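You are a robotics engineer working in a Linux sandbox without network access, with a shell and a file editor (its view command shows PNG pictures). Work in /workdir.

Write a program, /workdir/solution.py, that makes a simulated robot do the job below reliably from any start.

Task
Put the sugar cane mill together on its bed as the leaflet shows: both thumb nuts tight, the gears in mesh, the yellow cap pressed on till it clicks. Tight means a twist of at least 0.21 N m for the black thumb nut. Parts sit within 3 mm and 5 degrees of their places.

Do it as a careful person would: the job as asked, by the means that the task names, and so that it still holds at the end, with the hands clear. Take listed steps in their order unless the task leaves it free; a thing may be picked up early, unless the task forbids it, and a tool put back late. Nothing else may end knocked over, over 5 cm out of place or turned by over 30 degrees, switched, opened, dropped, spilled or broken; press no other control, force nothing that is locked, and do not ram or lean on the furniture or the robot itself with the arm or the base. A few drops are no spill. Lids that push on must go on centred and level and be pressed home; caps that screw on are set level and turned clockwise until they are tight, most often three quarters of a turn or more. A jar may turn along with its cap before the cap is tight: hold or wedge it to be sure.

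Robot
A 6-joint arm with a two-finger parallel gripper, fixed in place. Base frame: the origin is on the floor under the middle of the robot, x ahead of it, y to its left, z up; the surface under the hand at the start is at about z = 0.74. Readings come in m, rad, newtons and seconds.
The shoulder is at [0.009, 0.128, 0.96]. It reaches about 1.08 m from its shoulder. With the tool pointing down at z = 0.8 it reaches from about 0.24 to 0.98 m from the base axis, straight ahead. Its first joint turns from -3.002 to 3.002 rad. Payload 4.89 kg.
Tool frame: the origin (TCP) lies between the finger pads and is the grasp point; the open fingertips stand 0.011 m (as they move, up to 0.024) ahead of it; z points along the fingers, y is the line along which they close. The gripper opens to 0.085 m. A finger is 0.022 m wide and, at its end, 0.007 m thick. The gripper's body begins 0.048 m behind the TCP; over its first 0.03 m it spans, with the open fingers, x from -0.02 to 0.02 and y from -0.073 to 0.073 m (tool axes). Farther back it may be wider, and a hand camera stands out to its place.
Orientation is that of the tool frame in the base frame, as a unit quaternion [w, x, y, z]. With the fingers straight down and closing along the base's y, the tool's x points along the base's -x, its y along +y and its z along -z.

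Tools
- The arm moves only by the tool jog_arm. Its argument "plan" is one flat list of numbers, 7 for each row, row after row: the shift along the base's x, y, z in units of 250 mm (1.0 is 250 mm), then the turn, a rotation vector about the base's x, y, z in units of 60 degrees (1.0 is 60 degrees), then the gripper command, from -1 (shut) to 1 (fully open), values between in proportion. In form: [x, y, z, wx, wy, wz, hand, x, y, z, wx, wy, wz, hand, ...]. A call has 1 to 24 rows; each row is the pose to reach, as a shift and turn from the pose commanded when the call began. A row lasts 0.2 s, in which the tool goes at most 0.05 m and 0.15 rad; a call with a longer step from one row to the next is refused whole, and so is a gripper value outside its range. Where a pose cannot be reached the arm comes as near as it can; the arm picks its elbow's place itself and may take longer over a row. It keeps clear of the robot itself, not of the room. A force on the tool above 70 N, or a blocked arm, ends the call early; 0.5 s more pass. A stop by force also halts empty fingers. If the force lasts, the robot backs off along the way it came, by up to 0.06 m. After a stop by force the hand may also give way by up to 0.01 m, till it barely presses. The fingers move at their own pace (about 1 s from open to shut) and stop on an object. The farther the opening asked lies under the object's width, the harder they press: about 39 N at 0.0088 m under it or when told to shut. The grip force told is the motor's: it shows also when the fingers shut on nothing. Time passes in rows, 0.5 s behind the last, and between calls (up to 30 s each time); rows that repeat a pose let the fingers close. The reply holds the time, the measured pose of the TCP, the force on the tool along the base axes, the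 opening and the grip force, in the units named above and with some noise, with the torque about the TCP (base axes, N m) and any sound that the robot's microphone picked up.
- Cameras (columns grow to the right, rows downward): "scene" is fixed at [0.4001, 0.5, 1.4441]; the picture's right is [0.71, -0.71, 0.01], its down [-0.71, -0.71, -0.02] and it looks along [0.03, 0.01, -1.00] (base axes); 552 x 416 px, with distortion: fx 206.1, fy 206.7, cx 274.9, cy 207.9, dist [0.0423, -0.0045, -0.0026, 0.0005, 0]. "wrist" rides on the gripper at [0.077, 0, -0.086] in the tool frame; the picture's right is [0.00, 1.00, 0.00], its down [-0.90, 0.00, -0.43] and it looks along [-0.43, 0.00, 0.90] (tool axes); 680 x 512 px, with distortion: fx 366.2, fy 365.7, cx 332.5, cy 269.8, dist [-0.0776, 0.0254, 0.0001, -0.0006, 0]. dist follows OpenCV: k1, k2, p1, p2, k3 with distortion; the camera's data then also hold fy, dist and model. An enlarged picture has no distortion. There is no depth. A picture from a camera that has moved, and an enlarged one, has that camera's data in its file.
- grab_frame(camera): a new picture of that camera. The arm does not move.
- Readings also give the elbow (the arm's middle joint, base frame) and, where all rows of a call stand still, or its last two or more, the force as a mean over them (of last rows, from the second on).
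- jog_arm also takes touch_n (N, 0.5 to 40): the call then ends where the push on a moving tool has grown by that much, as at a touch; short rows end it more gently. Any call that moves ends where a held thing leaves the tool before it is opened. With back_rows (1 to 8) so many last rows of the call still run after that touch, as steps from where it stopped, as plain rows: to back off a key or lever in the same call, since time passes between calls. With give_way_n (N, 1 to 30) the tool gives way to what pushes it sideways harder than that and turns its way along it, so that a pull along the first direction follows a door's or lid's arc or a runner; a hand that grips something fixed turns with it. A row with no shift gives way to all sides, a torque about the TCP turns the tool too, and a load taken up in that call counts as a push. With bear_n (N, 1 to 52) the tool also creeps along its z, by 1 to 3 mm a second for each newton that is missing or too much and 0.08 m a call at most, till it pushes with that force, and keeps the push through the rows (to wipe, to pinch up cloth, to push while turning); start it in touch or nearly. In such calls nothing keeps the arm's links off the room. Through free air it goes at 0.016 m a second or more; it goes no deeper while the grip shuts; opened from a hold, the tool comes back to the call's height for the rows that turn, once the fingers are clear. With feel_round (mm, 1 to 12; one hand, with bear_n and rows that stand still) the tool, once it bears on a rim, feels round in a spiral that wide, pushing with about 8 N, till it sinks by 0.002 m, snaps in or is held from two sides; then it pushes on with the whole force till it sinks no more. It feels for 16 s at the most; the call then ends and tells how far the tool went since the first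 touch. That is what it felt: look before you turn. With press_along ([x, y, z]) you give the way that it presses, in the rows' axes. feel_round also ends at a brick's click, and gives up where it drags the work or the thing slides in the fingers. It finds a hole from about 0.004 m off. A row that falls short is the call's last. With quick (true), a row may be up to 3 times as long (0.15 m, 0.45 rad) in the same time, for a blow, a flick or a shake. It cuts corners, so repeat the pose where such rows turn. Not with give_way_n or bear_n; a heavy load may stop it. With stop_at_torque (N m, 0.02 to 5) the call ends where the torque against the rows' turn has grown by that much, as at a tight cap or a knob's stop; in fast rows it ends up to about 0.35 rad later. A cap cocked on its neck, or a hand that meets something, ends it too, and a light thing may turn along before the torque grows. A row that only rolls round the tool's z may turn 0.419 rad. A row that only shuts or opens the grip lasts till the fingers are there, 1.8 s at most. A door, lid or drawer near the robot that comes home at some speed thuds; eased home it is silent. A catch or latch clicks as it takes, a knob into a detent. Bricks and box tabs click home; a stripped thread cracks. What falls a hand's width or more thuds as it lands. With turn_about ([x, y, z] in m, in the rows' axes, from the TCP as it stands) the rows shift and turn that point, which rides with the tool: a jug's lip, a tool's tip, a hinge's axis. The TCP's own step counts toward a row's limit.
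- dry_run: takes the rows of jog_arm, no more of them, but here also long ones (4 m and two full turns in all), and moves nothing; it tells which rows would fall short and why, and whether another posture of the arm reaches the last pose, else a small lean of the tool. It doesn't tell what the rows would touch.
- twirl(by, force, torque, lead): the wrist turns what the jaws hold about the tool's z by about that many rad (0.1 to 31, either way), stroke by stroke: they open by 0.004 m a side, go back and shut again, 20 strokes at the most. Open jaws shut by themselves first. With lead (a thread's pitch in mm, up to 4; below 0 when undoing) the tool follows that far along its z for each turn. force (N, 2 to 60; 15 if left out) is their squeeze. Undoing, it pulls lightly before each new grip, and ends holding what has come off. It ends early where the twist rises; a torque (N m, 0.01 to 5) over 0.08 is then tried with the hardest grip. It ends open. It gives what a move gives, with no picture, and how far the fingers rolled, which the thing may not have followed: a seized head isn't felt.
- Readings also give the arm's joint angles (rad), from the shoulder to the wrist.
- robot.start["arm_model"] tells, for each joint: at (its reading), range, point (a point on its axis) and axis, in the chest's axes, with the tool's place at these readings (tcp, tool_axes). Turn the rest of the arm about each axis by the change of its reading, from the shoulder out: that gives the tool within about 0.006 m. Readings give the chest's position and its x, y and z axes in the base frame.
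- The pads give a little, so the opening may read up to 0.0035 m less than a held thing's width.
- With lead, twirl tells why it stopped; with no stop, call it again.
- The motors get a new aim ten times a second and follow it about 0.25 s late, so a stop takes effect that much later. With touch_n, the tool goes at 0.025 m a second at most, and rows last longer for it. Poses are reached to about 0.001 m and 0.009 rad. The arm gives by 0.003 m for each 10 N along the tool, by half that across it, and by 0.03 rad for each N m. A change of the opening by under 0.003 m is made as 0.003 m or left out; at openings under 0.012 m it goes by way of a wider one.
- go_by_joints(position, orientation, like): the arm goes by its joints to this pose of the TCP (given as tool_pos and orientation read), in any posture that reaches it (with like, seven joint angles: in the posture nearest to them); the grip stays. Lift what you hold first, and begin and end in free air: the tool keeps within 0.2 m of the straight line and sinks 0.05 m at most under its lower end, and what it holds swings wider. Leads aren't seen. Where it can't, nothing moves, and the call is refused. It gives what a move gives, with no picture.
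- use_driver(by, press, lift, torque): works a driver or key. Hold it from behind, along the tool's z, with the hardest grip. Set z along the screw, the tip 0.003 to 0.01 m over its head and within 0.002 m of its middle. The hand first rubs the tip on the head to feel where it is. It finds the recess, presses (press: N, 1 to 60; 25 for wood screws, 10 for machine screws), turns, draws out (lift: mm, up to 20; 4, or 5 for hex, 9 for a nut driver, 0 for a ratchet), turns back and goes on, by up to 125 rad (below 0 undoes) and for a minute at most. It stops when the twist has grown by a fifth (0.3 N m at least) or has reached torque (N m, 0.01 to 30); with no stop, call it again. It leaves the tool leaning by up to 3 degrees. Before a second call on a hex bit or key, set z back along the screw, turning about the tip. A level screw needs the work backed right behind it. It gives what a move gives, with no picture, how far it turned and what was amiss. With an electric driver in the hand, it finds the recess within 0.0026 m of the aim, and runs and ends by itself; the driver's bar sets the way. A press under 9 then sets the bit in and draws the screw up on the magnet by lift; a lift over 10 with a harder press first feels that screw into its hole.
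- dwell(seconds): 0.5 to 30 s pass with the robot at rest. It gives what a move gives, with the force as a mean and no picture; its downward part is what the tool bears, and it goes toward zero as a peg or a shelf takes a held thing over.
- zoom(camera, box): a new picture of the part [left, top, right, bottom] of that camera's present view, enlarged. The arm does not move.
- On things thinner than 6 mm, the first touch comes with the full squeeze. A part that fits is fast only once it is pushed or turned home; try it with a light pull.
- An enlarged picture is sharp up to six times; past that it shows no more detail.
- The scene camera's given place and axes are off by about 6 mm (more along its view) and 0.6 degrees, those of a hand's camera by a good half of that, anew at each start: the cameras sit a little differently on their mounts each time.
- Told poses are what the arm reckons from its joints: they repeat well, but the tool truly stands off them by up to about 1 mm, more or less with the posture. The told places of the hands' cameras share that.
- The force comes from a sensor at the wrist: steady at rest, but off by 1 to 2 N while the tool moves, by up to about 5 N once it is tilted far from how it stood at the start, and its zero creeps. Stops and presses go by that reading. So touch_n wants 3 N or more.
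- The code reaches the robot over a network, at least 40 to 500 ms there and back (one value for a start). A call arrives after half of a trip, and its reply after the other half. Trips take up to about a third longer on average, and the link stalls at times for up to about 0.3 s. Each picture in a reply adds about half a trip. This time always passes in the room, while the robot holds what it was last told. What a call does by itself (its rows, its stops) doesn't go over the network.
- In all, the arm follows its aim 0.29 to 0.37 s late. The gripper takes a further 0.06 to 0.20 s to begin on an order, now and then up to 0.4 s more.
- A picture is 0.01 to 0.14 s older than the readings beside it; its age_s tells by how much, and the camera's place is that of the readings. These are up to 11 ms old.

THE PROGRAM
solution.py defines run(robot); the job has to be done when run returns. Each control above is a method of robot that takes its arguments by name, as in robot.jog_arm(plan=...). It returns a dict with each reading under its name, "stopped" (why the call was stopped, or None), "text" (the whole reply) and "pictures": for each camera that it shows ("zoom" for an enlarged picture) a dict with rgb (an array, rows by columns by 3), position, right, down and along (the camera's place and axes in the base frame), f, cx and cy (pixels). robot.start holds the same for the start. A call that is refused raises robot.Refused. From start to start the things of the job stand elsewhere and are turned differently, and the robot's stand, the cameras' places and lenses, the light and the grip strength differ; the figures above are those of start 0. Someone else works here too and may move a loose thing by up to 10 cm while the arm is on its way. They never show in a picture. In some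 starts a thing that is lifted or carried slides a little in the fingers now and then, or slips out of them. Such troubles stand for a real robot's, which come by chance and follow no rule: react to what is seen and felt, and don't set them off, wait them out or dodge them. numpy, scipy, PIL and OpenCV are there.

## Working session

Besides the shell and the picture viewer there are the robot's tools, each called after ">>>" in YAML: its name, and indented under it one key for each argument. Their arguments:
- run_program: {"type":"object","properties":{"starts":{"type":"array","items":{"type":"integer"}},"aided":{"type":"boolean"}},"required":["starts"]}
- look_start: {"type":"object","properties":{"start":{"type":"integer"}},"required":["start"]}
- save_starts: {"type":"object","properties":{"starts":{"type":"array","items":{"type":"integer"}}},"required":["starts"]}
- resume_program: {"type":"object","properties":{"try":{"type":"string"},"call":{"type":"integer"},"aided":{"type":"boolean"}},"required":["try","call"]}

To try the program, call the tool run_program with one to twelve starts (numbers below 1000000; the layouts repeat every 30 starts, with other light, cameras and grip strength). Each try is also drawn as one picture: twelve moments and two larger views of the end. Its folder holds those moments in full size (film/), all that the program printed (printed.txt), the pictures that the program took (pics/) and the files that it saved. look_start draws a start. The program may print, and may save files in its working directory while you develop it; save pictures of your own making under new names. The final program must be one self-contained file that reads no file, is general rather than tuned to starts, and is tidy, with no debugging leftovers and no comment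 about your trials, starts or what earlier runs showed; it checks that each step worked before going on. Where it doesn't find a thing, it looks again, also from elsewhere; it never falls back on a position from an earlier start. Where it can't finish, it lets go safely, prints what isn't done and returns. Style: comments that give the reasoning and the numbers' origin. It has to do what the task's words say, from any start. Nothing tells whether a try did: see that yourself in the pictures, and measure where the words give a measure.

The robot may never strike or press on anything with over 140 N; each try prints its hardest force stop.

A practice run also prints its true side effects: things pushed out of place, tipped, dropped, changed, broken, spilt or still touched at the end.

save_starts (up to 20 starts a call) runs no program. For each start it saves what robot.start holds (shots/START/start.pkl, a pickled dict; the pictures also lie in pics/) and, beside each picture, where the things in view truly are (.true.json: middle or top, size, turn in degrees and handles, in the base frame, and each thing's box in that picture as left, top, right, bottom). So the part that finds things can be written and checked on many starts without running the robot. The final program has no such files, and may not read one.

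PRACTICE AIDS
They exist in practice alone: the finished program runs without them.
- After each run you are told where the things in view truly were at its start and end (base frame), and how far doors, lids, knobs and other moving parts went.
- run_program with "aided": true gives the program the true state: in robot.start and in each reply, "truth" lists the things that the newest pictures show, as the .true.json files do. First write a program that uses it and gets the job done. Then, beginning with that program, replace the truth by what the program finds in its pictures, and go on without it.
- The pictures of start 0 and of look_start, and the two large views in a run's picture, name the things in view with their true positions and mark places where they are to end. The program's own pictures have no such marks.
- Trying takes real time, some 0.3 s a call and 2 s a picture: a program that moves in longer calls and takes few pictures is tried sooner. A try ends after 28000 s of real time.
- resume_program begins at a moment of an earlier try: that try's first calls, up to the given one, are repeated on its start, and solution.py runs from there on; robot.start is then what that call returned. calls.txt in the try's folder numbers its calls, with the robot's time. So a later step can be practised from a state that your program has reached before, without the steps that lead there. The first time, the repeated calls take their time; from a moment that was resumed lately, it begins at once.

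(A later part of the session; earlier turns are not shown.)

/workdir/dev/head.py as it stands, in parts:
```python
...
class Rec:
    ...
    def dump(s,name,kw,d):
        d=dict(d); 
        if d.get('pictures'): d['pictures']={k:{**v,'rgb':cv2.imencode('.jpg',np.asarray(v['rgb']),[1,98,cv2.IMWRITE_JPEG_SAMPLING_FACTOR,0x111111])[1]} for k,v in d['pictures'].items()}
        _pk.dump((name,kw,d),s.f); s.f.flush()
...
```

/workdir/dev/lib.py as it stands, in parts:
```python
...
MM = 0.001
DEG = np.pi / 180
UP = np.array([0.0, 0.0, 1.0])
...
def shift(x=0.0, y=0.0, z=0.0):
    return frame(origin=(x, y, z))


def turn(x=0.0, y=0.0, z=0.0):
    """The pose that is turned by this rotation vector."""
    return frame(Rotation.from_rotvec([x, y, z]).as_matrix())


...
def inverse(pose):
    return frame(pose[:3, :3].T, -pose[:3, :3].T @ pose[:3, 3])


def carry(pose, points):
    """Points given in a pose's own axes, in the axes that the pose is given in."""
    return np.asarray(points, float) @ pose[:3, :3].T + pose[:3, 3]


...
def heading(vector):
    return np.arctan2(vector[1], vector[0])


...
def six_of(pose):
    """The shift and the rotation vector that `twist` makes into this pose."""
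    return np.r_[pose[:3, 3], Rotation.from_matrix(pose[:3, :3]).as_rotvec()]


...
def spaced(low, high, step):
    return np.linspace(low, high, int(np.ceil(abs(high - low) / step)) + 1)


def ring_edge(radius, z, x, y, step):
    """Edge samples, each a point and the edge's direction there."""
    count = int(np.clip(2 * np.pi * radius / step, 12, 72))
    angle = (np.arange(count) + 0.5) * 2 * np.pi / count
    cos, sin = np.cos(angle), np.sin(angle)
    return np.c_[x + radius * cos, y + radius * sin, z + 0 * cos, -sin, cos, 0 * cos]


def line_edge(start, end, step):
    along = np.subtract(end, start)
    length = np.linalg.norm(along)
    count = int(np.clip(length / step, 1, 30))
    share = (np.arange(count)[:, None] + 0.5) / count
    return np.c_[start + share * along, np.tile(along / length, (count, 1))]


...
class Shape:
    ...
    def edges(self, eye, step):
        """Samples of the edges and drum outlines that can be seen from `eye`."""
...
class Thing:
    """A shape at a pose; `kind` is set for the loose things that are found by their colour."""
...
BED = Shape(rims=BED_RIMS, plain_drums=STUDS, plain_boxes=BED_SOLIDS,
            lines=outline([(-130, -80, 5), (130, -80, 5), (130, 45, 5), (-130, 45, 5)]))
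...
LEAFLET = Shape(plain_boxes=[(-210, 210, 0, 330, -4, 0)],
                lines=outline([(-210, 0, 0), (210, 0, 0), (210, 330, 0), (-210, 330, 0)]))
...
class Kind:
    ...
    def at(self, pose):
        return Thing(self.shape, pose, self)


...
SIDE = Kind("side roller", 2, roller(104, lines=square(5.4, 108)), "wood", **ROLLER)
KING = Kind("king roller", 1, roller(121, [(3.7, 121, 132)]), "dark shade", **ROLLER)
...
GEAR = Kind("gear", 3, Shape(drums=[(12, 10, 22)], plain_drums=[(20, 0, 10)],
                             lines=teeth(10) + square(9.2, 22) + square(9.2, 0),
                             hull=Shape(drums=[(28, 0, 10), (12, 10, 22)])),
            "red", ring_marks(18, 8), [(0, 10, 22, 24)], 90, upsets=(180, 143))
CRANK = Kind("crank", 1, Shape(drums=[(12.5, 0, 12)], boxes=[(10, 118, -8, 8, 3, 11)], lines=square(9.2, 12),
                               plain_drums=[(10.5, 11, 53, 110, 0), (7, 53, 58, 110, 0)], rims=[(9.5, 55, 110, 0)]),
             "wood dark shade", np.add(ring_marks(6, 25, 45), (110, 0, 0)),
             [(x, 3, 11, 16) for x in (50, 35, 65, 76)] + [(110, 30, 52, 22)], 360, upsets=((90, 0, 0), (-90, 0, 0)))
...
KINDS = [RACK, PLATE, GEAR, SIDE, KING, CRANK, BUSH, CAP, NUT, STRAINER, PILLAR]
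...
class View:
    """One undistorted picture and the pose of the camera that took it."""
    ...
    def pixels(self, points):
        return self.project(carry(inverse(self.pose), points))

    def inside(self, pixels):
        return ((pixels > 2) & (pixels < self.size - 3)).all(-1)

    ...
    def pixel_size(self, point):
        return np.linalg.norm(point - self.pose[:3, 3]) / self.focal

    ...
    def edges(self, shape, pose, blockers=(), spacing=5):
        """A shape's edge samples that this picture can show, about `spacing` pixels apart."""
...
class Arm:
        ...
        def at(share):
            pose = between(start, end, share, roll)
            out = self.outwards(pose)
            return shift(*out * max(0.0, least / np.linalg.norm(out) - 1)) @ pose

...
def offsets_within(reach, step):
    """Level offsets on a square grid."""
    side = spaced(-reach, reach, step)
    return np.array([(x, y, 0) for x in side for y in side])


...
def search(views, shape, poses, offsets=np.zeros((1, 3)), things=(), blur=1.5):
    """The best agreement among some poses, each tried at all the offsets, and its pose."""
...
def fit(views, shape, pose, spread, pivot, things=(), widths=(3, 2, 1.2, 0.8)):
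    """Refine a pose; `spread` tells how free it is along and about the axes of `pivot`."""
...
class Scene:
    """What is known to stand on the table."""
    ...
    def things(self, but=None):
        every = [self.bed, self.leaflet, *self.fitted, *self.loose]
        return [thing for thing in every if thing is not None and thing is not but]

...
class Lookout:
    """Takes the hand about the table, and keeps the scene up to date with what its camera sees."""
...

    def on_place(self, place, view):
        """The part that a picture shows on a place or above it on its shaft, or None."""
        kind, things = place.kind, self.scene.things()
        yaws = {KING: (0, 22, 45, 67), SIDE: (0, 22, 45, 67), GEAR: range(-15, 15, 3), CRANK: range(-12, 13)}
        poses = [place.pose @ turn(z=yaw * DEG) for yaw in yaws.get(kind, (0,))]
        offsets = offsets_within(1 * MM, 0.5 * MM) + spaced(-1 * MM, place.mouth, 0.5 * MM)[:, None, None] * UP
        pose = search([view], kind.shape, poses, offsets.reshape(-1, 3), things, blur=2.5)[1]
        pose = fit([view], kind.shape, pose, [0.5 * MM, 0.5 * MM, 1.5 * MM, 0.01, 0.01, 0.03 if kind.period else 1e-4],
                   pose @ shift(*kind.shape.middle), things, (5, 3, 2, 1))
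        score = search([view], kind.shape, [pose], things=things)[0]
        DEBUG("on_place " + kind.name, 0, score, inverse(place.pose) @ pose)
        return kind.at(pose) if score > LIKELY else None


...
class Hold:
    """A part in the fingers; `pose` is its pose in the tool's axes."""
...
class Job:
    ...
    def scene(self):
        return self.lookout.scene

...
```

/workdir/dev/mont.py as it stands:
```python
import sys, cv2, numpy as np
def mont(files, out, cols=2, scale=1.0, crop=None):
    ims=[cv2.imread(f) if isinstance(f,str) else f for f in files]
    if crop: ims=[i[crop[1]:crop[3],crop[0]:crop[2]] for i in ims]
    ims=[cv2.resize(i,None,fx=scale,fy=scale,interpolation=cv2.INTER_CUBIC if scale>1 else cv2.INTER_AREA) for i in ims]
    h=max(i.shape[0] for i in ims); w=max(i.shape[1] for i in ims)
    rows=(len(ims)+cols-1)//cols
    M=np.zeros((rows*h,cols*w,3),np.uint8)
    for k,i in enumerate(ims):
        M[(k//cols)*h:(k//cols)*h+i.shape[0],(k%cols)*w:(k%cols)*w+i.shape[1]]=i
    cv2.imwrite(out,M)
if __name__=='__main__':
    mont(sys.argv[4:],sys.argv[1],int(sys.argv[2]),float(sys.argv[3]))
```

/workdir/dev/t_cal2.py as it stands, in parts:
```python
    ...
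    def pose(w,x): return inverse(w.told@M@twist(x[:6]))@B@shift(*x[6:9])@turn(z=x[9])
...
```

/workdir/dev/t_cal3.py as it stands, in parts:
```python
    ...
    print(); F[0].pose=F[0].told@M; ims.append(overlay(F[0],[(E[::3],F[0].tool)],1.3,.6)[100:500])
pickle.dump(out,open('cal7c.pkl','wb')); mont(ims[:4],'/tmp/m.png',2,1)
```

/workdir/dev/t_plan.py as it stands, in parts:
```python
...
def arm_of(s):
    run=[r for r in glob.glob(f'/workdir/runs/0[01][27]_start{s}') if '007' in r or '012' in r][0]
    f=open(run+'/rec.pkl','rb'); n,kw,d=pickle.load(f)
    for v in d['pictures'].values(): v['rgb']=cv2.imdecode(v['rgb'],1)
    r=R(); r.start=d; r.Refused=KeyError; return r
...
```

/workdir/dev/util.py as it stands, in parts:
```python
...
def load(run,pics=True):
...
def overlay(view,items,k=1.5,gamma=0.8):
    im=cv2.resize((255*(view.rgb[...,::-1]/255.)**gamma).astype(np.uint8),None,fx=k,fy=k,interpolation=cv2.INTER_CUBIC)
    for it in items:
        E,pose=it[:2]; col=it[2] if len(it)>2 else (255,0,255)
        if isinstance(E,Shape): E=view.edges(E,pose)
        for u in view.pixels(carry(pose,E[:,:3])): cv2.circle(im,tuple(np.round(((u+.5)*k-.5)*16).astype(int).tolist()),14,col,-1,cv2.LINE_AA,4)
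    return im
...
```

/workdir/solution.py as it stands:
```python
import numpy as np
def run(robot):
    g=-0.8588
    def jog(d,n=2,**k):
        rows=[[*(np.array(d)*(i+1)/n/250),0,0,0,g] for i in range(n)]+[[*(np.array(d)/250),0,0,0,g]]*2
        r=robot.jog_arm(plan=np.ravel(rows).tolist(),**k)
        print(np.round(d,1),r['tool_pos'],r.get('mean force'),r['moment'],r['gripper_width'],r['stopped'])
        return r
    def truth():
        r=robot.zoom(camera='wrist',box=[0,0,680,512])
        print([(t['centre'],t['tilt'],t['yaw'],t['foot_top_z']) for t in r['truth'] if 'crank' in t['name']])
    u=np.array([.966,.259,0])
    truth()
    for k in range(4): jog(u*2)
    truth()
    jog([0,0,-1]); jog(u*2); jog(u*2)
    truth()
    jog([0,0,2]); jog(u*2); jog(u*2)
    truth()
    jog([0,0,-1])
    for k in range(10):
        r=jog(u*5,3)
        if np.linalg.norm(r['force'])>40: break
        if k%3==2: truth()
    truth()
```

>>> resume_program:
  try: "013_start10"
  call: 51
  aided: true

```text
start 10: the program ran to its end; ended at 167 s after 29 calls; force stops 0; side effects: cane crank is still touched; picture: runs/014_start10/film.png
truly, at the start (base frame, m): brass bush middle [0.156, 0.733, 0.75], turned -87.0 degrees; pale side roller middle [0.266, 0.681, 0.763], turned -52.0 degrees; red gear middle [0.409, 0.388, 0.751], turned 71.0 degrees; brass bush middle [0.252, 0.557, 0.75], turned 124.0 degrees; dark king roller middle [0.527, 0.699, 0.806], turned 96.0 degrees; red gear middle [0.794, 0.16, 0.751], turned 139.0 degrees; brass bush middle [0.336, 0.632, 0.75], turned -121.0 degrees; pale side roller middle [0.44, 0.92, 0.794], turned 9.0 degrees; red gear middle [0.517, 0.339, 0.751], turned -27.0 degrees; juice strainer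 middle [0.475, 0.808, 0.75], turned 66.0 degrees; spacer pillar middle [0.451, 0.491, 0.775], turned 127.0 degrees; spacer pillar middle [0.308, 0.435, 0.775], turned -18.0 degrees; green top plate middle [0.941, 0.405, 0.745], turned -36.0 degrees; mill crank middle [0.593, 0.595, 0.769], turned 18.0 degrees; black thumb nut middle [0.577, 0.254, 0.747], turned -156.0 degrees; black thumb nut middle [0.661, 0.289, 0.747], turned 148.0 degrees
truly, at the end (base frame, m): brass bush middle [0.156, 0.733, 0.75], turned -87.0 degrees; pale side roller middle [0.266, 0.681, 0.763], turned -52.0 degrees; red gear middle [0.409, 0.388, 0.751], turned 71.0 degrees; brass bush middle [0.252, 0.557, 0.75], turned 124.0 degrees; dark king roller middle [0.527, 0.699, 0.806], turned 96.0 degrees; brass bush middle [0.336, 0.632, 0.75], turned -121.0 degrees; pale side roller middle [0.44, 0.92, 0.794], turned 9.0 degrees; red gear middle [0.517, 0.339, 0.751], turned -27.0 degrees; juice strainer middle [0.475, 0.808, 0.75], turned 66.0 degrees; spacer pillar middle [0.451, 0.491, 0.775], turned 127.0 degrees; spacer pillar middle [0.308, 0.435, 0.775], turned -18.0 degrees; green top plate middle [0.941, 0.405, 0.745], turned -36.0 degrees; mill crank middle [0.656, 0.612, 0.769], turned 18.0 degrees; black thumb nut middle [0.661, 0.289, 0.747], turned 148.0 degrees; mill leaflet middle [0.71, 0.8, 0.873], turned -44.0 degrees; roller rack middle [0.339, 0.769, 0.749], turned -51.0 degrees
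[([0.593, 0.595, 0.769], 0, 18.0, [0.74, 0.798])]
[1.9 0.5 0. ] [0.6064, 0.5985, 0.7695] [-3.7, -1.66, 1.41] [-0.02, 0.18, 0.0] 0.0159 None
[1.9 0.5 0. ] [0.6079, 0.5991, 0.7694] [-4.39, -1.96, 1.61] [-0.1, 0.2, -0.01] 0.0159 None
[1.9 0.5 0. ] [0.6113, 0.6, 0.7694] [-2.73, -0.8, 0.32] [-0.04, 0.04, -0.02] 0.0159 None
[1.9 0.5 0. ] [0.6127, 0.6002, 0.7693] [-4.55, -1.61, 0.62] [-0.01, 0.06, 0.02] 0.0159 None
[([0.6, 0.597, 0.769], 0, 18.0, [0.74, 0.798])]
[ 0  0 -1] [0.6131, 0.6003, 0.7693] [-0.38, 0.05, 2.19] [-0.01, 0.07, 0.0] 0.0159 None
[1.9 0.5 0. ] [0.614, 0.6006, 0.7693] [-4.89, -1.97, 3.44] [-0.01, 0.23, 0.0] 0.0159 None
[1.9 0.5 0. ] [0.616, 0.6011, 0.7694] [-3.72, -1.44, 3.43] [0.08, -0.16, 0.01] 0.0159 None
[([0.603, 0.598, 0.769], 0, 18.0, [0.74, 0.798])]
[0 0 2] [0.6167, 0.601, 0.7694] [-2.38, 0.13, 0.22] [0.05, 0.0, -0.08] 0.0159 None
[1.9 0.5 0. ] [0.6183, 0.6015, 0.7695] [-3.06, -0.61, 0.32] [-0.03, 0.05, -0.03] 0.0159 None
[1.9 0.5 0. ] [0.6199, 0.6019, 0.7694] [-3.13, -0.93, 0.52] [0.03, 0.03, -0.03] 0.0159 None
[([0.607, 0.599, 0.769], 0, 17.0, [0.74, 0.798])]
[ 0  0 -1] [0.6208, 0.6019, 0.7694] [-2.23, -0.05, 0.49] [0.0, 0.05, -0.07] 0.0159 None
[4.8 1.3 0. ] [0.6254, 0.6031, 0.7694] [-3.46, -1.01, 1.12] [0.05, 0.21, -0.03] 0.0159 None
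[4.8 1.3 0. ] [0.6302, 0.6046, 0.7692] [-3.08, -0.57, 0.36] [-0.08, 0.12, -0.03] 0.0159 None
[4.8 1.3 0. ] [0.6351, 0.606, 0.7693] [-3.22, -1.13, 0.34] [-0.02, 0.06, -0.03] 0.0159 None
[([0.622, 0.603, 0.769], 0, 17.0, [0.74, 0.798])]
[4.8 1.3 0. ] [0.6398, 0.6073, 0.7693] [-2.96, -0.4, 1.0] [0.07, -0.12, -0.01] 0.0159 None
[4.8 1.3 0. ] [0.6447, 0.6084, 0.7694] [-0.59, -0.5, 0.2] [0.01, 0.06, -0.01] 0.0159 None
[4.8 1.3 0. ] [0.6496, 0.6101, 0.7694] [-1.22, -1.08, -0.05] [0.18, -0.17, -0.03] 0.0159 None
[([0.637, 0.607, 0.769], 0, 18.0, [0.74, 0.798])]
[4.8 1.3 0. ] [0.6546, 0.6116, 0.7693] [-0.02, -0.5, 0.04] [0.02, 0.0, 0.0] 0.0159 None
[4.8 1.3 0. ] [0.6593, 0.6128, 0.7692] [0.11, -0.56, 0.11] [0.06, 0.07, 0.0] 0.0159 None
[4.8 1.3 0. ] [0.6636, 0.6136, 0.7694] [0.06, -0.62, -0.08] [0.11, 0.0, -0.02] 0.0159 None
[([0.651, 0.611, 0.769], 0, 18.0, [0.74, 0.798])]
[4.8 1.3 0. ] [0.6687, 0.6148, 0.7692] [-0.05, -0.37, 0.25] [0.04, -0.04, -0.02] 0.0159 None
[([0.656, 0.612, 0.769], 0, 18.0, [0.74, 0.798])]
```

```bash
cd /workdir && ls runs/013_start16 | grep -v state_ ; ls runs/013_start16/pics | head -5; ls runs/013_start16/pics | wc -l; du -sh runs/013_start16; df -h /workdir | tail -1; cd dev; python3 - <<'EOF'
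from util import *
L=load('/workdir/runs/013_start16',False)
z=[i for i,(n,kw,d) in enumerate(L) if d.get('pictures')]
print(len(z),z[:10])
import os
fs=sorted(f for f in os.listdir('/workdir/runs/013_start16/pics') if f.endswith('png'))
print(len(fs),fs[:8],fs[-3:])
EOF
```

```text
calls.txt
film
film.png
pics
printed.txt
rec.pkl
solution.py
trace.txt
000_scene.json
000_scene.png
000_wrist.json
000_wrist.png
001_scene.json
430
109M	runs/013_start16
/dev/vda        252G  2.7G   79G   4% /
214 [0, 1, 3, 5, 7, 9, 13, 15, 17, 18]
215 ['000_scene.png', '000_wrist.png', '001_scene.png', '003_zoom.png', '006_zoom.png', '008_zoom.png', '011_zoom.png', '017_zoom.png'] ['716_zoom.png', '718_zoom.png', '726_zoom.png']
```

```bash
cd /workdir/dev && cat > replay.py <<'EOF'
"""replay.py RUN : rerun the run's own program on its recorded replies; dump cases for offline work"""
import sys,os,pickle,importlib.util,numpy as np,cv2
run='/workdir/runs/'+sys.argv[1]
L=[];f=open(run+'/rec.pkl','rb')
while True:
    try: L.append(pickle.load(f))
    except EOFError: break
fs=sorted((f for f in os.listdir(run+'/pics') if f.endswith('png') and not f.startswith('000')),key=lambda f:int(f.split('_')[0]))
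pf={}
for i,(n,kw,d) in enumerate(L):
    if i and d.get('pictures'): pf[i]=fs[len(pf)]
class R:
    class Refused(Exception): pass
    def __init__(s): s.n=0; s.start=s.get(0)
    def get(s,i):
        d=dict(L[i][2])
        if d.get('pictures'): d['pictures']={k:{**v,'rgb':cv2.imread(run+'/pics/'+(pf[i] if i else f'000_{k}.png'))[...,::-1].copy()} for k,v in d['pictures'].items()}
        s.last=d; return d
    def __getattr__(s,name):
        def call(**kw):
            s.n+=1
            assert L[s.n][0]==name,(s.n,name,L[s.n][0])
            return s.get(s.n)
        return call
os.makedirs('/tmp/replay'+sys.argv[1],exist_ok=True); os.chdir('/tmp/replay'+sys.argv[1])
spec=importlib.util.spec_from_file_location('sol',run+'/solution.py'); S=importlib.util.module_from_spec(spec); spec.loader.exec_module(S)
r=R(); cases=[]
def th(t): return (S.KINDS.index(t.kind) if t.kind else 'bed' if t.shape is S.BED else 'leaflet',t.pose)
def base(): a=S._T['job'].arm; return dict(n=r.n,pic=run+'/pics/'+pf[r.n],meta={k:v for k,v in L[r.n][2]['pictures']['zoom'].items() if k!='rgb'},truth=L[r.n][2].get('truth'),M=a.mount_error,opening=a.opening)
_s=S.Hold.sight
def sight(self,guess,slide,tilt):
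    res=_s(self,guess,slide,tilt)
    cases.append(dict(base(),what='sight',kind=S.KINDS.index(self.part.kind),guess=guess,first=tilt==0,tip=self.grasp.tip,res=res,pose=self.pose,things=[th(t) for t in S._T['job'].scene.things()])); return res
S.Hold.sight=sight
_o=S.Lookout.on_place
def on_place(self,place,view):
    res=_o(self,place,view)
    cases.append(dict(base(),what='on_place',kind=S.KINDS.index(place.kind),place=place.pose,mouth=place.mouth,res=res and res.pose,things=[th(t) for t in self.scene.things()])); return res
S.Lookout.on_place=on_place
_c=S.Scene.confirm
def confirm(self,part,views,reach=0.004):
    p=part.pose; res=_c(self,part,views,reach)
    if len(views)==1 and L[r.n][0]=='zoom': cases.append(dict(base(),what='confirm',kind=S.KINDS.index(part.kind),guess=p,reach=reach,res=res,pose=part.pose,things=[th(t) for t in self.things(part)]))
    return res
S.Scene.confirm=confirm
S.run(r)
pickle.dump(cases,open(run+'/cases.pkl','wb')); print(len(cases),'cases')
EOF
export OMP_NUM_THREADS=1; (timeout 570 python3 -u replay.py 013_start16 > /tmp/r16.txt 2>&1 &  timeout 570 python3 -u replay.py 013_start0 > /tmp/r0.txt 2>&1; wait); tail -n 5 /tmp/r16.txt /tmp/r0.txt
```

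```text
==> /tmp/r16.txt <==
crank: it was not seen to be home
crank: it was not seen to be home
The mill is together: nuts tight, cap clicked on.
time 1701.7 calls 668
165 cases

==> /tmp/r0.txt <==
clearing round the bed: the crank would not slide free
Giving up. clearing round the bed: no success in 10 goes
Not fitted: strainer, bush, bush, bush, king roller, side roller, side roller, pillar, pillar, top plate, thumb nut, thumb nut, gear, gear, gear, crank, cap
time 429.6 calls 191
42 cases
```

```bash
cd /workdir/dev && cat >> util.py <<'EOF'
def cases(run,what):
    C=[c for c in pickle.load(open(f'/workdir/runs/{run}/cases.pkl','rb')) if c['what']==what]
    for c in C:
        c['view']=View({**c['meta'],'rgb':cv2.imread(c['pic'])[...,::-1].copy()},c['M'],c['opening']); c['kind']=KINDS[c['kind']]
        c['things']=[Thing(BED,p) if k=='bed' else Thing(LEAFLET,p) if k=='leaflet' else KINDS[k].at(p) for k,p in c['things']]
    return C
def six(T): return six_of(T)/np.r_[[MM]*3,[DEG]*3]
def near_truth(c,p): return min(c['truth'],key=lambda t:np.linalg.norm(np.array(t['centre'])-p))
EOF
cat > t_sight.py <<'EOF'
from util import *
for run in sys.argv[1:]:
  for c in cases(run,'sight'):
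    v,k=c['view'],c['kind']; tool=v.tool
    t=near_truth(c,carry(tool@c['pose'],k.shape.middle)); tc=carry(inverse(tool),t['centre'])*1e3
    if c['first']: f=c; tc0=tc; continue
    ch=c['res'][1]@inverse(c['guess']); m=carry(c['guess'],k.shape.middle)
    s0=search([v],k.shape,[tool@c['guess']])[0]
    print(c['n'],k.name.ljust(12),'first',round(f['res'][0],2),six(f['res'][1]@inverse(f['guess']))[[0,2,4]].round(1),'same',round(s0,2),'new',round(c['res'][0],2),'d mid',((carry(ch,m)-m)*1e3).round(1),'rot',six(ch)[3:].round(1),'| truth d',(tc-tc0).round(1),t['tilt'])
EOF
python3 t_sight.py 013_start16 013_start0
```

```text
58 strainer     first 0.83 [0.2 0.  0. ] same 0.84 new 0.85 d mid [-0.1  0.   0.1] rot [-0.1 -0.2  0. ] | truth d [-0.4 -0.1  1. ] 0
77 bush         first 0.85 [ 0.2 -0.8  0.5] same 0.83 new 0.9 d mid [-0.9 -0.   0.6] rot [ 0.  -1.8 -0. ] | truth d [-0.1 -0.   0.7] 0
98 bush         first 0.81 [ 0.5 -0.6  0.2] same 0.81 new 0.87 d mid [-0.8 -0.   0.7] rot [ 0.  -1.7 -0. ] | truth d [ 1.5 -0.1  0.1] 0
118 bush         first 0.85 [ 0.4 -1.   0.3] same 0.8 new 0.87 d mid [-0.9  0.   0.8] rot [-0.  -1.8  0. ] | truth d [ 0.9 -0.3  0.1] 0
141 king roller  first 0.66 [ 0.1 -0.4 -0.1] same 0.67 new 0.66 d mid [-0.   0.   0.1] rot [ 0.1 -0.  -0.1] | truth d [ 0.5 -2.6  1. ] 89
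164 king roller  first 0.67 [ 1.  -1.2 -1.2] same 0.68 new 0.75 d mid [-2.5 -0.1  5.4] rot [-0.1  6.2  0. ] | truth d [-0.2  3.2  0.3] 0
201 king roller  first 0.68 [0.2 0.6 1.3] same 0.7 new 0.63 d mid [ 0.2 -0.2 -1. ] rot [ 0.1 -2.3 -0.1] | truth d [0.6 0.1 0.7] 0
220 king roller  first 0.8 [-0.6  0.3  0.3] same 0.65 new 0.63 d mid [ 0.6 -0.  -0.4] rot [-0.   0.2 -0. ] | truth d [ 0.9 -0.7  0.5] 0
240 side roller  first 0.81 [ 0.2 -0.6 -0. ] same 0.74 new 0.74 d mid [ 0.8 -0.1 -1.3] rot [ 0.1 -0.2  0. ] | truth d [ 0.8 -2.   0.2] 0
323 side roller  first 0.56 [-0.   0.6  0. ] same 0.6 new 0.62 d mid [0.  0.1 0.2] rot [ 0.   0.1 -0. ] | truth d [ 0.4 -2.6 -0.4] 90
346 side roller  first 0.8 [ 0.6 -0.4 -0.2] same 0.81 new 0.78 d mid [ 0.8 -0.  -1.8] rot [-0.1 -2.6  0. ] | truth d [-1.   3.1 -0.5] 1
366 side roller  first 0.81 [-0.4  0.5  0. ] same 0.73 new 0.73 d mid [ 1.2  0.1 -2.3] rot [-0.  0. -0.] | truth d [-1.2  0.8  0.3] 0
386 pillar       first 0.72 [ 0.3 -0.4 -0.1] same 0.71 new 0.71 d mid [0.1 0.1 0. ] rot [-0.1  0.  -0. ] | truth d [-0.3 -0.5  0.5] 1
407 pillar       first 0.8 [ 0.3 -0.6 -0.1] same 0.78 new 0.78 d mid [ 0.1 -0.  -0.1] rot [0. 0. 0.] | truth d [1.  0.3 0.2] 0
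429 top plate    first 0.8 [ 0.  -0.2 -0. ] same 0.7 new 0.68 d mid [ 0.2 -0.  -0.2] rot [ 0.   0.2 -0. ] | truth d [-0.2 -0.2 -0.2] 1
472 thumb nut    first 0.8 [ 0.3 -0.  -0.4] same 0.8 new 0.81 d mid [-0.6  0.   0.6] rot [-0.  -0.5 -0. ] | truth d [-0.6  0.2  0.6] 1
495 thumb nut    first 0.81 [ 0.   0.1 -0.7] same 0.79 new 0.79 d mid [-0.1  0.   0.1] rot [-0.1 -0.1 -0. ] | truth d [-0.1 -0.2  0.5] 1
518 gear         first 0.72 [-0.4  0.1  0.1] same 0.66 new 0.67 d mid [-0.1 -0.   0.1] rot [-0.1  0.1 -0.1] | truth d [-0.6 -0.4 -0.2] 1
562 gear         first 0.72 [ 0.1 -0.2  0.2] same 0.65 new 0.65 d mid [-0.2  0.   0.2] rot [ 0.1  0.2 -0. ] | truth d [ 0.1 -0.6  0.3] 0
605 gear         first 0.75 [0.1 0.2 0.4] same 0.64 new 0.64 d mid [ 0.2  0.  -0.2] rot [0.1 0.1 0. ] | truth d [-1.   0.8 -0.1] 0
625 crank        first 0.76 [ 0.5 -1.2  0.6] same 0.66 new 0.65 d mid [0.1 0.1 0.4] rot [-0.   1.4  0. ] | truth d [ 2.4 -1.3  1.2] 0
659 cap          first 0.68 [-0.2 -0.7  1.9] same 0.68 new 0.68 d mid [ 0.1  0.  -0.1] rot [ 0.   0.3 -0. ] | truth d [  73.9 -150.4   40.6] 1
67 side roller  first 0.58 [ 0.2 -0.2 -0.2] same 0.61 new 0.63 d mid [3.6 0.3 4.6] rot [ 0.1 14.2 -0. ] | truth d [-1.7 -0.5 -0. ] 1
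185 crank        first 0.22 [-0.4  0.9  1.9] same 0.79 new 0.79 d mid [ 1.1  0.2 -2.1] rot [0.  0.5 0. ] | truth d [ 0.1  0.5 -0.1] 2
```

```bash
cd /workdir/dev && cat > t_place.py <<'EOF'
from util import *
import time
for run in sys.argv[1:]:
  for c in cases(run,'on_place'):
    v,k,P,things=c['view'],c['kind'],c['place'],c['things']
    t=near_truth(c,carry(P,k.shape.middle))
    yaws = {KING: (0, 22, 45, 67), SIDE: (0, 22, 45, 67), GEAR: range(-15, 15, 3), CRANK: range(-12, 13)}
    poses = [P @ turn(z=yaw * DEG) for yaw in yaws.get(k, (0,))]
    out=[]
    for r in (0.5,1.0):
        offsets = offsets_within(r * MM, 0.5 * MM) + spaced(-1 * MM, c['mouth'], 0.5 * MM)[:, None, None] * UP
        s,p=search([v],k.shape,poses,offsets.reshape(-1,3),things,blur=2.5)
        out.append((round(float(s),2),six(inverse(P)@p)[[0,1,2,5]].round(1)))
    p2=fit([v],k.shape,p,[0.3*MM,0.3*MM,1.0*MM,0.003,0.003,0.03 if k.period else 1e-4],p@shift(*k.shape.middle),things,(3,2,1))
    print(c['n'],k.name.ljust(12),*out[0],*out[1],'| fit',round(search([v],k.shape,[p2],things=things)[0],2),six(inverse(P)@p2)[[0,1,2,5]].round(1),'old',six(inverse(P)@c['res'])[:3].round(1),'true',t['foot_top_z'][0],round(P[2,3],4))
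EOF
python3 t_place.py 013_start16
```

```text
65 strainer     0.9 [0. 0. 1. 0.] 0.9 [0. 0. 1. 0.] | fit 0.91 [0.2 0.5 0.2 0. ] old [0.2 0.6 0. ] true 0.762 0.7623
85 bush         0.93 [ 0.4 -0.4  0.   0. ] 0.93 [ 0.4 -1.1  1.5  0. ] | fit 0.93 [ 0.3 -0.6  0.5 -0. ] old [ 0.3 -0.5  0.3] true 0.762 0.7623
105 bush         0.92 [-0.4 -0.4  0.5  0. ] 0.92 [-0.7 -0.7  1.5  0. ] | fit 0.92 [-0.5 -0.2  0.7 -0. ] old [-0.4 -0.1  0.6] true 0.762 0.7623
126 bush         0.91 [-0.7 -0.   0.   0. ] 0.92 [-1.1 -0.4  1.5  0. ] | fit 0.91 [-0.7 -0.1  0.6  0. ] old [-0.6  0.   0.4] true 0.762 0.7623
227 king roller  0.68 [ 0.   0.  -0.5  0. ] 0.68 [ 0.   0.  -0.5  0. ] | fit 0.72 [0.2 0.5 0.1 0.2] old [0.2 0.6 0.9] true 0.766 0.7663
247 side roller  0.77 [-0.7  0.2  3.5  0. ] 0.77 [-1.4  0.4  5.   0. ] | fit 0.78 [-0.1  0.4  3.2 -0. ] old [0.1 0.4 2.8] true 0.766 0.7663
249 side roller  0.73 [-0.4 -0.3  2.5  0. ] 0.74 [-0.9 -0.5  3.5  0. ] | fit 0.75 [-0.3 -0.5  3.8 -0.4] old [-0.2 -0.5  3.8] true 0.766 0.7663
262 side roller  0.78 [-0.3  0.4  2.5  0. ] 0.79 [-0.9  0.6  4.   0. ] | fit 0.8 [-0.   0.6  2.9  0.1] old [0.1 0.6 2.7] true 0.766 0.7663
265 side roller  0.74 [ 0.2  0.7 -1.   0. ] 0.76 [0.9 0.5 0.5 0. ] | fit 0.8 [ 1.1  0.4  2.9 -1.8] old [1.1 0.3 3.4] true 0.766 0.7663
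279 side roller  0.77 [-0.3  0.4  1.5  0. ] 0.77 [-0.9  0.6  3.   0. ] | fit 0.79 [-0.4  0.7  2.8  0.5] old [-0.3  0.7  2.7] true 0.766 0.7663
281 side roller  0.77 [0.4 0.3 0.  0. ] 0.77 [-0.5  0.9  2.   0. ] | fit 0.79 [-0.7  1.   3.3 -0.6] old [-0.7  1.   3.5] true 0.766 0.7663
294 side roller  0.76 [-0.3  0.4 -0.5  0. ] 0.77 [-1.4  0.4  2.   0. ] | fit 0.79 [-1.   0.5  2.5  0.3] old [-1.   0.5  2.5] true 0.766 0.7663
296 side roller  0.74 [-0.7  0.2  0.   0. ] 0.74 [-0.9 -0.5  1.   0. ] | fit 0.75 [-0.9 -0.7  2.4 -0.7] old [-0.9 -0.7  2.6] true 0.766 0.7663
306 side roller  0.77 [-0.7  0.2  1.   0. ] 0.78 [-1.4  0.4  2.5  0. ] | fit 0.79 [-0.9  0.2  2.7  0.1] old [-0.8  0.2  2.7] true 0.766 0.7663
308 side roller  0.73 [-0.2 -0.7  1.5  0. ] 0.73 [ 0.1 -1.1  2.5  0. ] | fit 0.75 [ 0.1 -0.9  2.3  0.4] old [ 0.1 -0.9  2.2] true 0.766 0.7663
374 side roller  0.73 [0.  0.  2.5 0. ] 0.73 [0.  0.  2.5 0. ] | fit 0.75 [ 0.1  0.5  2.2 -0.3] old [0.1 0.5 2. ] true 0.766 0.7663
395 pillar       0.77 [-0.7 -0.  -1.   0. ] 0.78 [-0.4 -1.1  0.5  0. ] | fit 0.8 [-0.3 -1.1  1.4 -0. ] old [-0.2 -1.2  1.8] true 0.774 0.7743
416 pillar       0.71 [-0.4  0.4 -0.5  0. ] 0.71 [-0.4  0.4 -0.5  0. ] | fit 0.73 [-0.3  0.1  0.8 -0. ] old [-0.3 -0.   1.3] true 0.774 0.7743
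437 top plate    0.63 [ 0.7  0.  -0.5  0. ] 0.63 [ 0.7  0.  -0.5  0. ] | fit 0.7 [ 0.4 -0.   0.3  0. ] old [ 0.3 -0.   0.6] true 0.844 0.8443
483 thumb nut    0.77 [-0.4 -0.4  1.   0. ] 0.77 [-0.7 -0.7  2.   0. ] | fit 0.79 [-0.6 -0.6  1.4 -0. ] old [-0.5 -0.3  1. ] true 0.854 0.8543
505 thumb nut    0.79 [-0.4 -0.4  0.5  0. ] 0.8 [-0.7 -0.7  1.5  0. ] | fit 0.79 [-0.4 -0.2  0.8 -0. ] old [-0.2  0.1  0.4] true 0.854 0.8543
526 gear         0.73 [ 0.4 -0.4  1.5  0. ] 0.73 [ 0.4 -0.4  1.5  0. ] | fit 0.78 [ 0.2 -0.3  1.3 -0.3] old [ 0.2 -0.4  1.5] true 0.854 0.8543
569 gear         0.73 [-0.4 -0.3  1.5  0. ] 0.73 [-0.4 -0.3  1.5  0. ] | fit 0.79 [-0.3 -0.3  1.1  0.3] old [-0.2 -0.4  1.1] true 0.854 0.8543
612 gear         0.71 [ 0.3 -0.4  0.5  0. ] 0.71 [ 0.3 -0.4  0.5  0. ] | fit 0.79 [ 0.  -0.6  0.9  0.7] old [-0.  -0.8  1.1] true 0.854 0.8543
632 crank        0.65 [0.  0.  1.5 0. ] 0.65 [0.  0.  1.5 0. ] | fit 0.66 [-0.2  0.2  3.2 -0.1] old [-0.5  0.2  2.9] true 0.875 0.8763
634 crank        0.68 [ 0.7  0.  -1.   0. ] 0.68 [ 0.7  0.  -1.   0. ] | fit 0.68 [ 0.1  1.3 -2.2 -0.7] old [ 0.   1.3 -2.5] true 0.875 0.8763
644 crank        0.66 [-0.4 -0.4  1.5  0. ] 0.66 [-0.4 -0.4  1.5  0. ] | fit 0.69 [-0.3 -0.3  3.2 -0.1] old [-0.8 -0.2  4.4] true 0.875 0.8763
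647 crank        0.65 [ 0.7  0.  -1.   0. ] 0.65 [ 1.4  0.   0.5 -1. ] | fit 0.67 [ 1.  -0.4  1.9 -0.6] old [ 0.2  0.4 -0.1] true 0.875 0.8763
667 cap          0.8 [-0.   0.7  0.   0. ] 0.8 [-0.   1.4 -1.   0. ] | fit 0.79 [-0.1  0.4  0.5  0. ] old [-0.1  0.   1. ] true 0.854 0.8893
```

```bash
cd /workdir/dev && export OMP_NUM_THREADS=1; (timeout 570 python3 -u replay.py 013_start4 > /tmp/r4.txt 2>&1 &  timeout 570 python3 -u replay.py 013_start10 > /tmp/r10.txt 2>&1; wait); tail -n 1 /tmp/r4.txt /tmp/r10.txt; cat mont.py; cat > t_crank.py <<'EOF'
from util import *
ims=[]
for run,ns in (('013_start4',None),('013_start10',(43,47,61)),('013_start16',None)):
    C=[c for c in cases(run,'confirm') if c['kind'] is CRANK and (ns is None or c['n'] in ns)]
    print(run,[(c['n'],c['res']) for c in C])
    for c in (C[:3] if run!='013_start16' else C[-3:]):
        v=c['view']; ims.append(overlay(v,[(v.edges(CRANK.shape,c['pose'],c['things']),c['pose'])],k=1))
cv2.imwrite('/tmp/m.png',np.vstack([np.hstack([cv2.resize(i,(600,452)) for i in ims[k:k+3]]) for k in (0,3,6)]))
EOF
python3 t_crank.py
```

```text
==> /tmp/r4.txt <==
50 cases

==> /tmp/r10.txt <==
35 cases
import sys, cv2, numpy as np
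def mont(files, out, cols=2, scale=1.0, crop=None):
    ims=[cv2.imread(f) if isinstance(f,str) else f for f in files]
    if crop: ims=[i[crop[1]:crop[3],crop[0]:crop[2]] for i in ims]
    ims=[cv2.resize(i,None,fx=scale,fy=scale,interpolation=cv2.INTER_CUBIC if scale>1 else cv2.INTER_AREA) for i in ims]
    h=max(i.shape[0] for i in ims); w=max(i.shape[1] for i in ims)
    rows=(len(ims)+cols-1)//cols
    M=np.zeros((rows*h,cols*w,3),np.uint8)
    for k,i in enumerate(ims):
        M[(k//cols)*h:(k//cols)*h+i.shape[0],(k%cols)*w:(k%cols)*w+i.shape[1]]=i
    cv2.imwrite(out,M)
if __name__=='__main__':
    mont(sys.argv[4:],sys.argv[1],int(sys.argv[2]),float(sys.argv[3]))
013_start4 [(36, np.True_), (47, np.True_), (50, np.False_), (54, np.True_), (57, np.False_), (61, np.True_), (64, np.False_), (68, np.True_), (71, np.False_), (75, np.True_), (78, np.False_), (82, np.True_), (85, np.False_), (89, np.True_), (92, np.False_), (96, np.True_), (99, np.False_), (103, np.True_), (106, np.False_), (110, np.True_), (113, np.False_)]
013_start10 [(43, np.True_), (47, np.True_), (61, np.True_)]
013_start16 [(46, np.True_), (48, np.True_), (67, np.True_), (397, np.True_), (615, np.True_), (618, np.True_)]
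```

View /tmp/m.png

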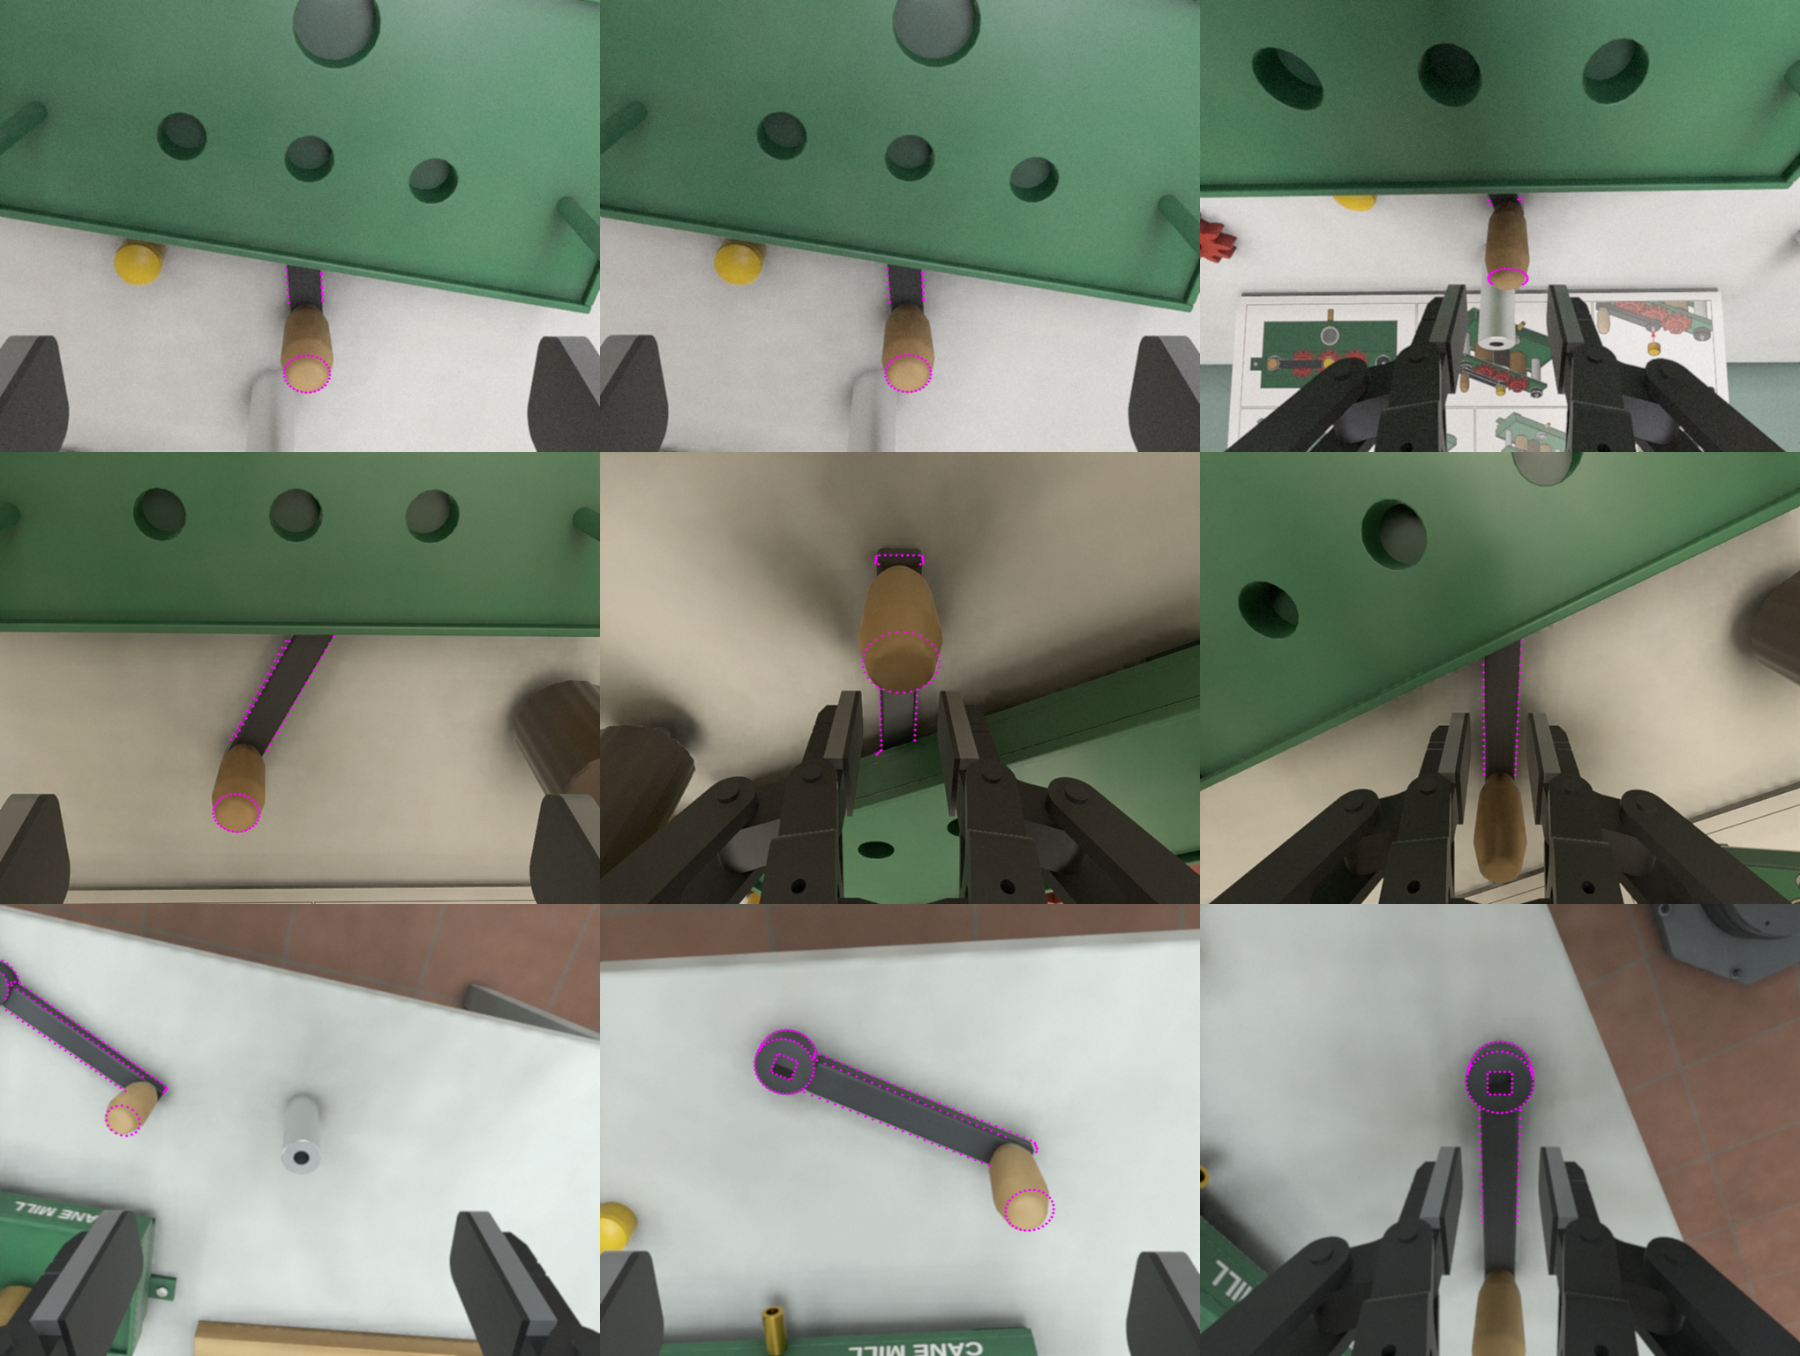

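```bash
cd /workdir/dev && cat > t_crank2.py <<'EOF'
from util import *
from scipy.optimize import minimize
def barrel(prof,x,eye,step):
    away=eye[:2]-(x,0); out=[]
    for (r0,z0),(r1,z1) in zip(prof,prof[1:]):
        # cone silhouette: normal (cos a, sin a, s) . (eye - p) = 0
        s=(r0-r1)/(z1-z0); c=(r0-s*(eye[2]-z0))/np.linalg.norm(away)
        if abs(c)<1:
            for a in (heading(away)-np.arccos(c),heading(away)+np.arccos(c)):
                u=np.array([np.cos(a),np.sin(a),0])
                out.append(line_edge(u*r0+(x,0,z0),u*r1+(x,0,z1),step))
    return np.vstack(out) if out else np.zeros((0,6))
C=[]
for run,ns in (('013_start4',(47,50,54,57)),('013_start10',(43,47,61,57,75,72)),('013_start16',(615,618,67,48)),('013_start0',(41,44,77,80))):
    C+=[c for c in cases(run,'confirm') if c['kind'] is CRANK and c['n'] in ns]
ims=[]
prof=np.array([(8,11),(11,28),(11,40),(9.3,54),(7,58)])*MM
for c in C:
    v=c['view']; P=c['pose']; eye=carry(inverse(P),v.pose[:3,3])
    E=np.vstack([barrel(prof,.11,eye,2*MM)]+[ring_edge(r,z,.11,0,3*MM) for r,z in prof])
    u=v.pixels(carry(P,(.11,0,.035))); h=int(0.04/v.pixel_size(carry(P,(.11,0,.035))))
    k=360/(2*h); im=overlay(v,[(E,P)],k=k); im=cv2.copyMakeBorder(im,180,180,180,180,0); x,y=(u*k).astype(int)
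    if v.inside(u): ims.append(im[y:y+360,x:x+360])
mont(ims[:15],'/tmp/m.png',5)
EOF
python3 t_crank2.py
```

```text
(no output)
```

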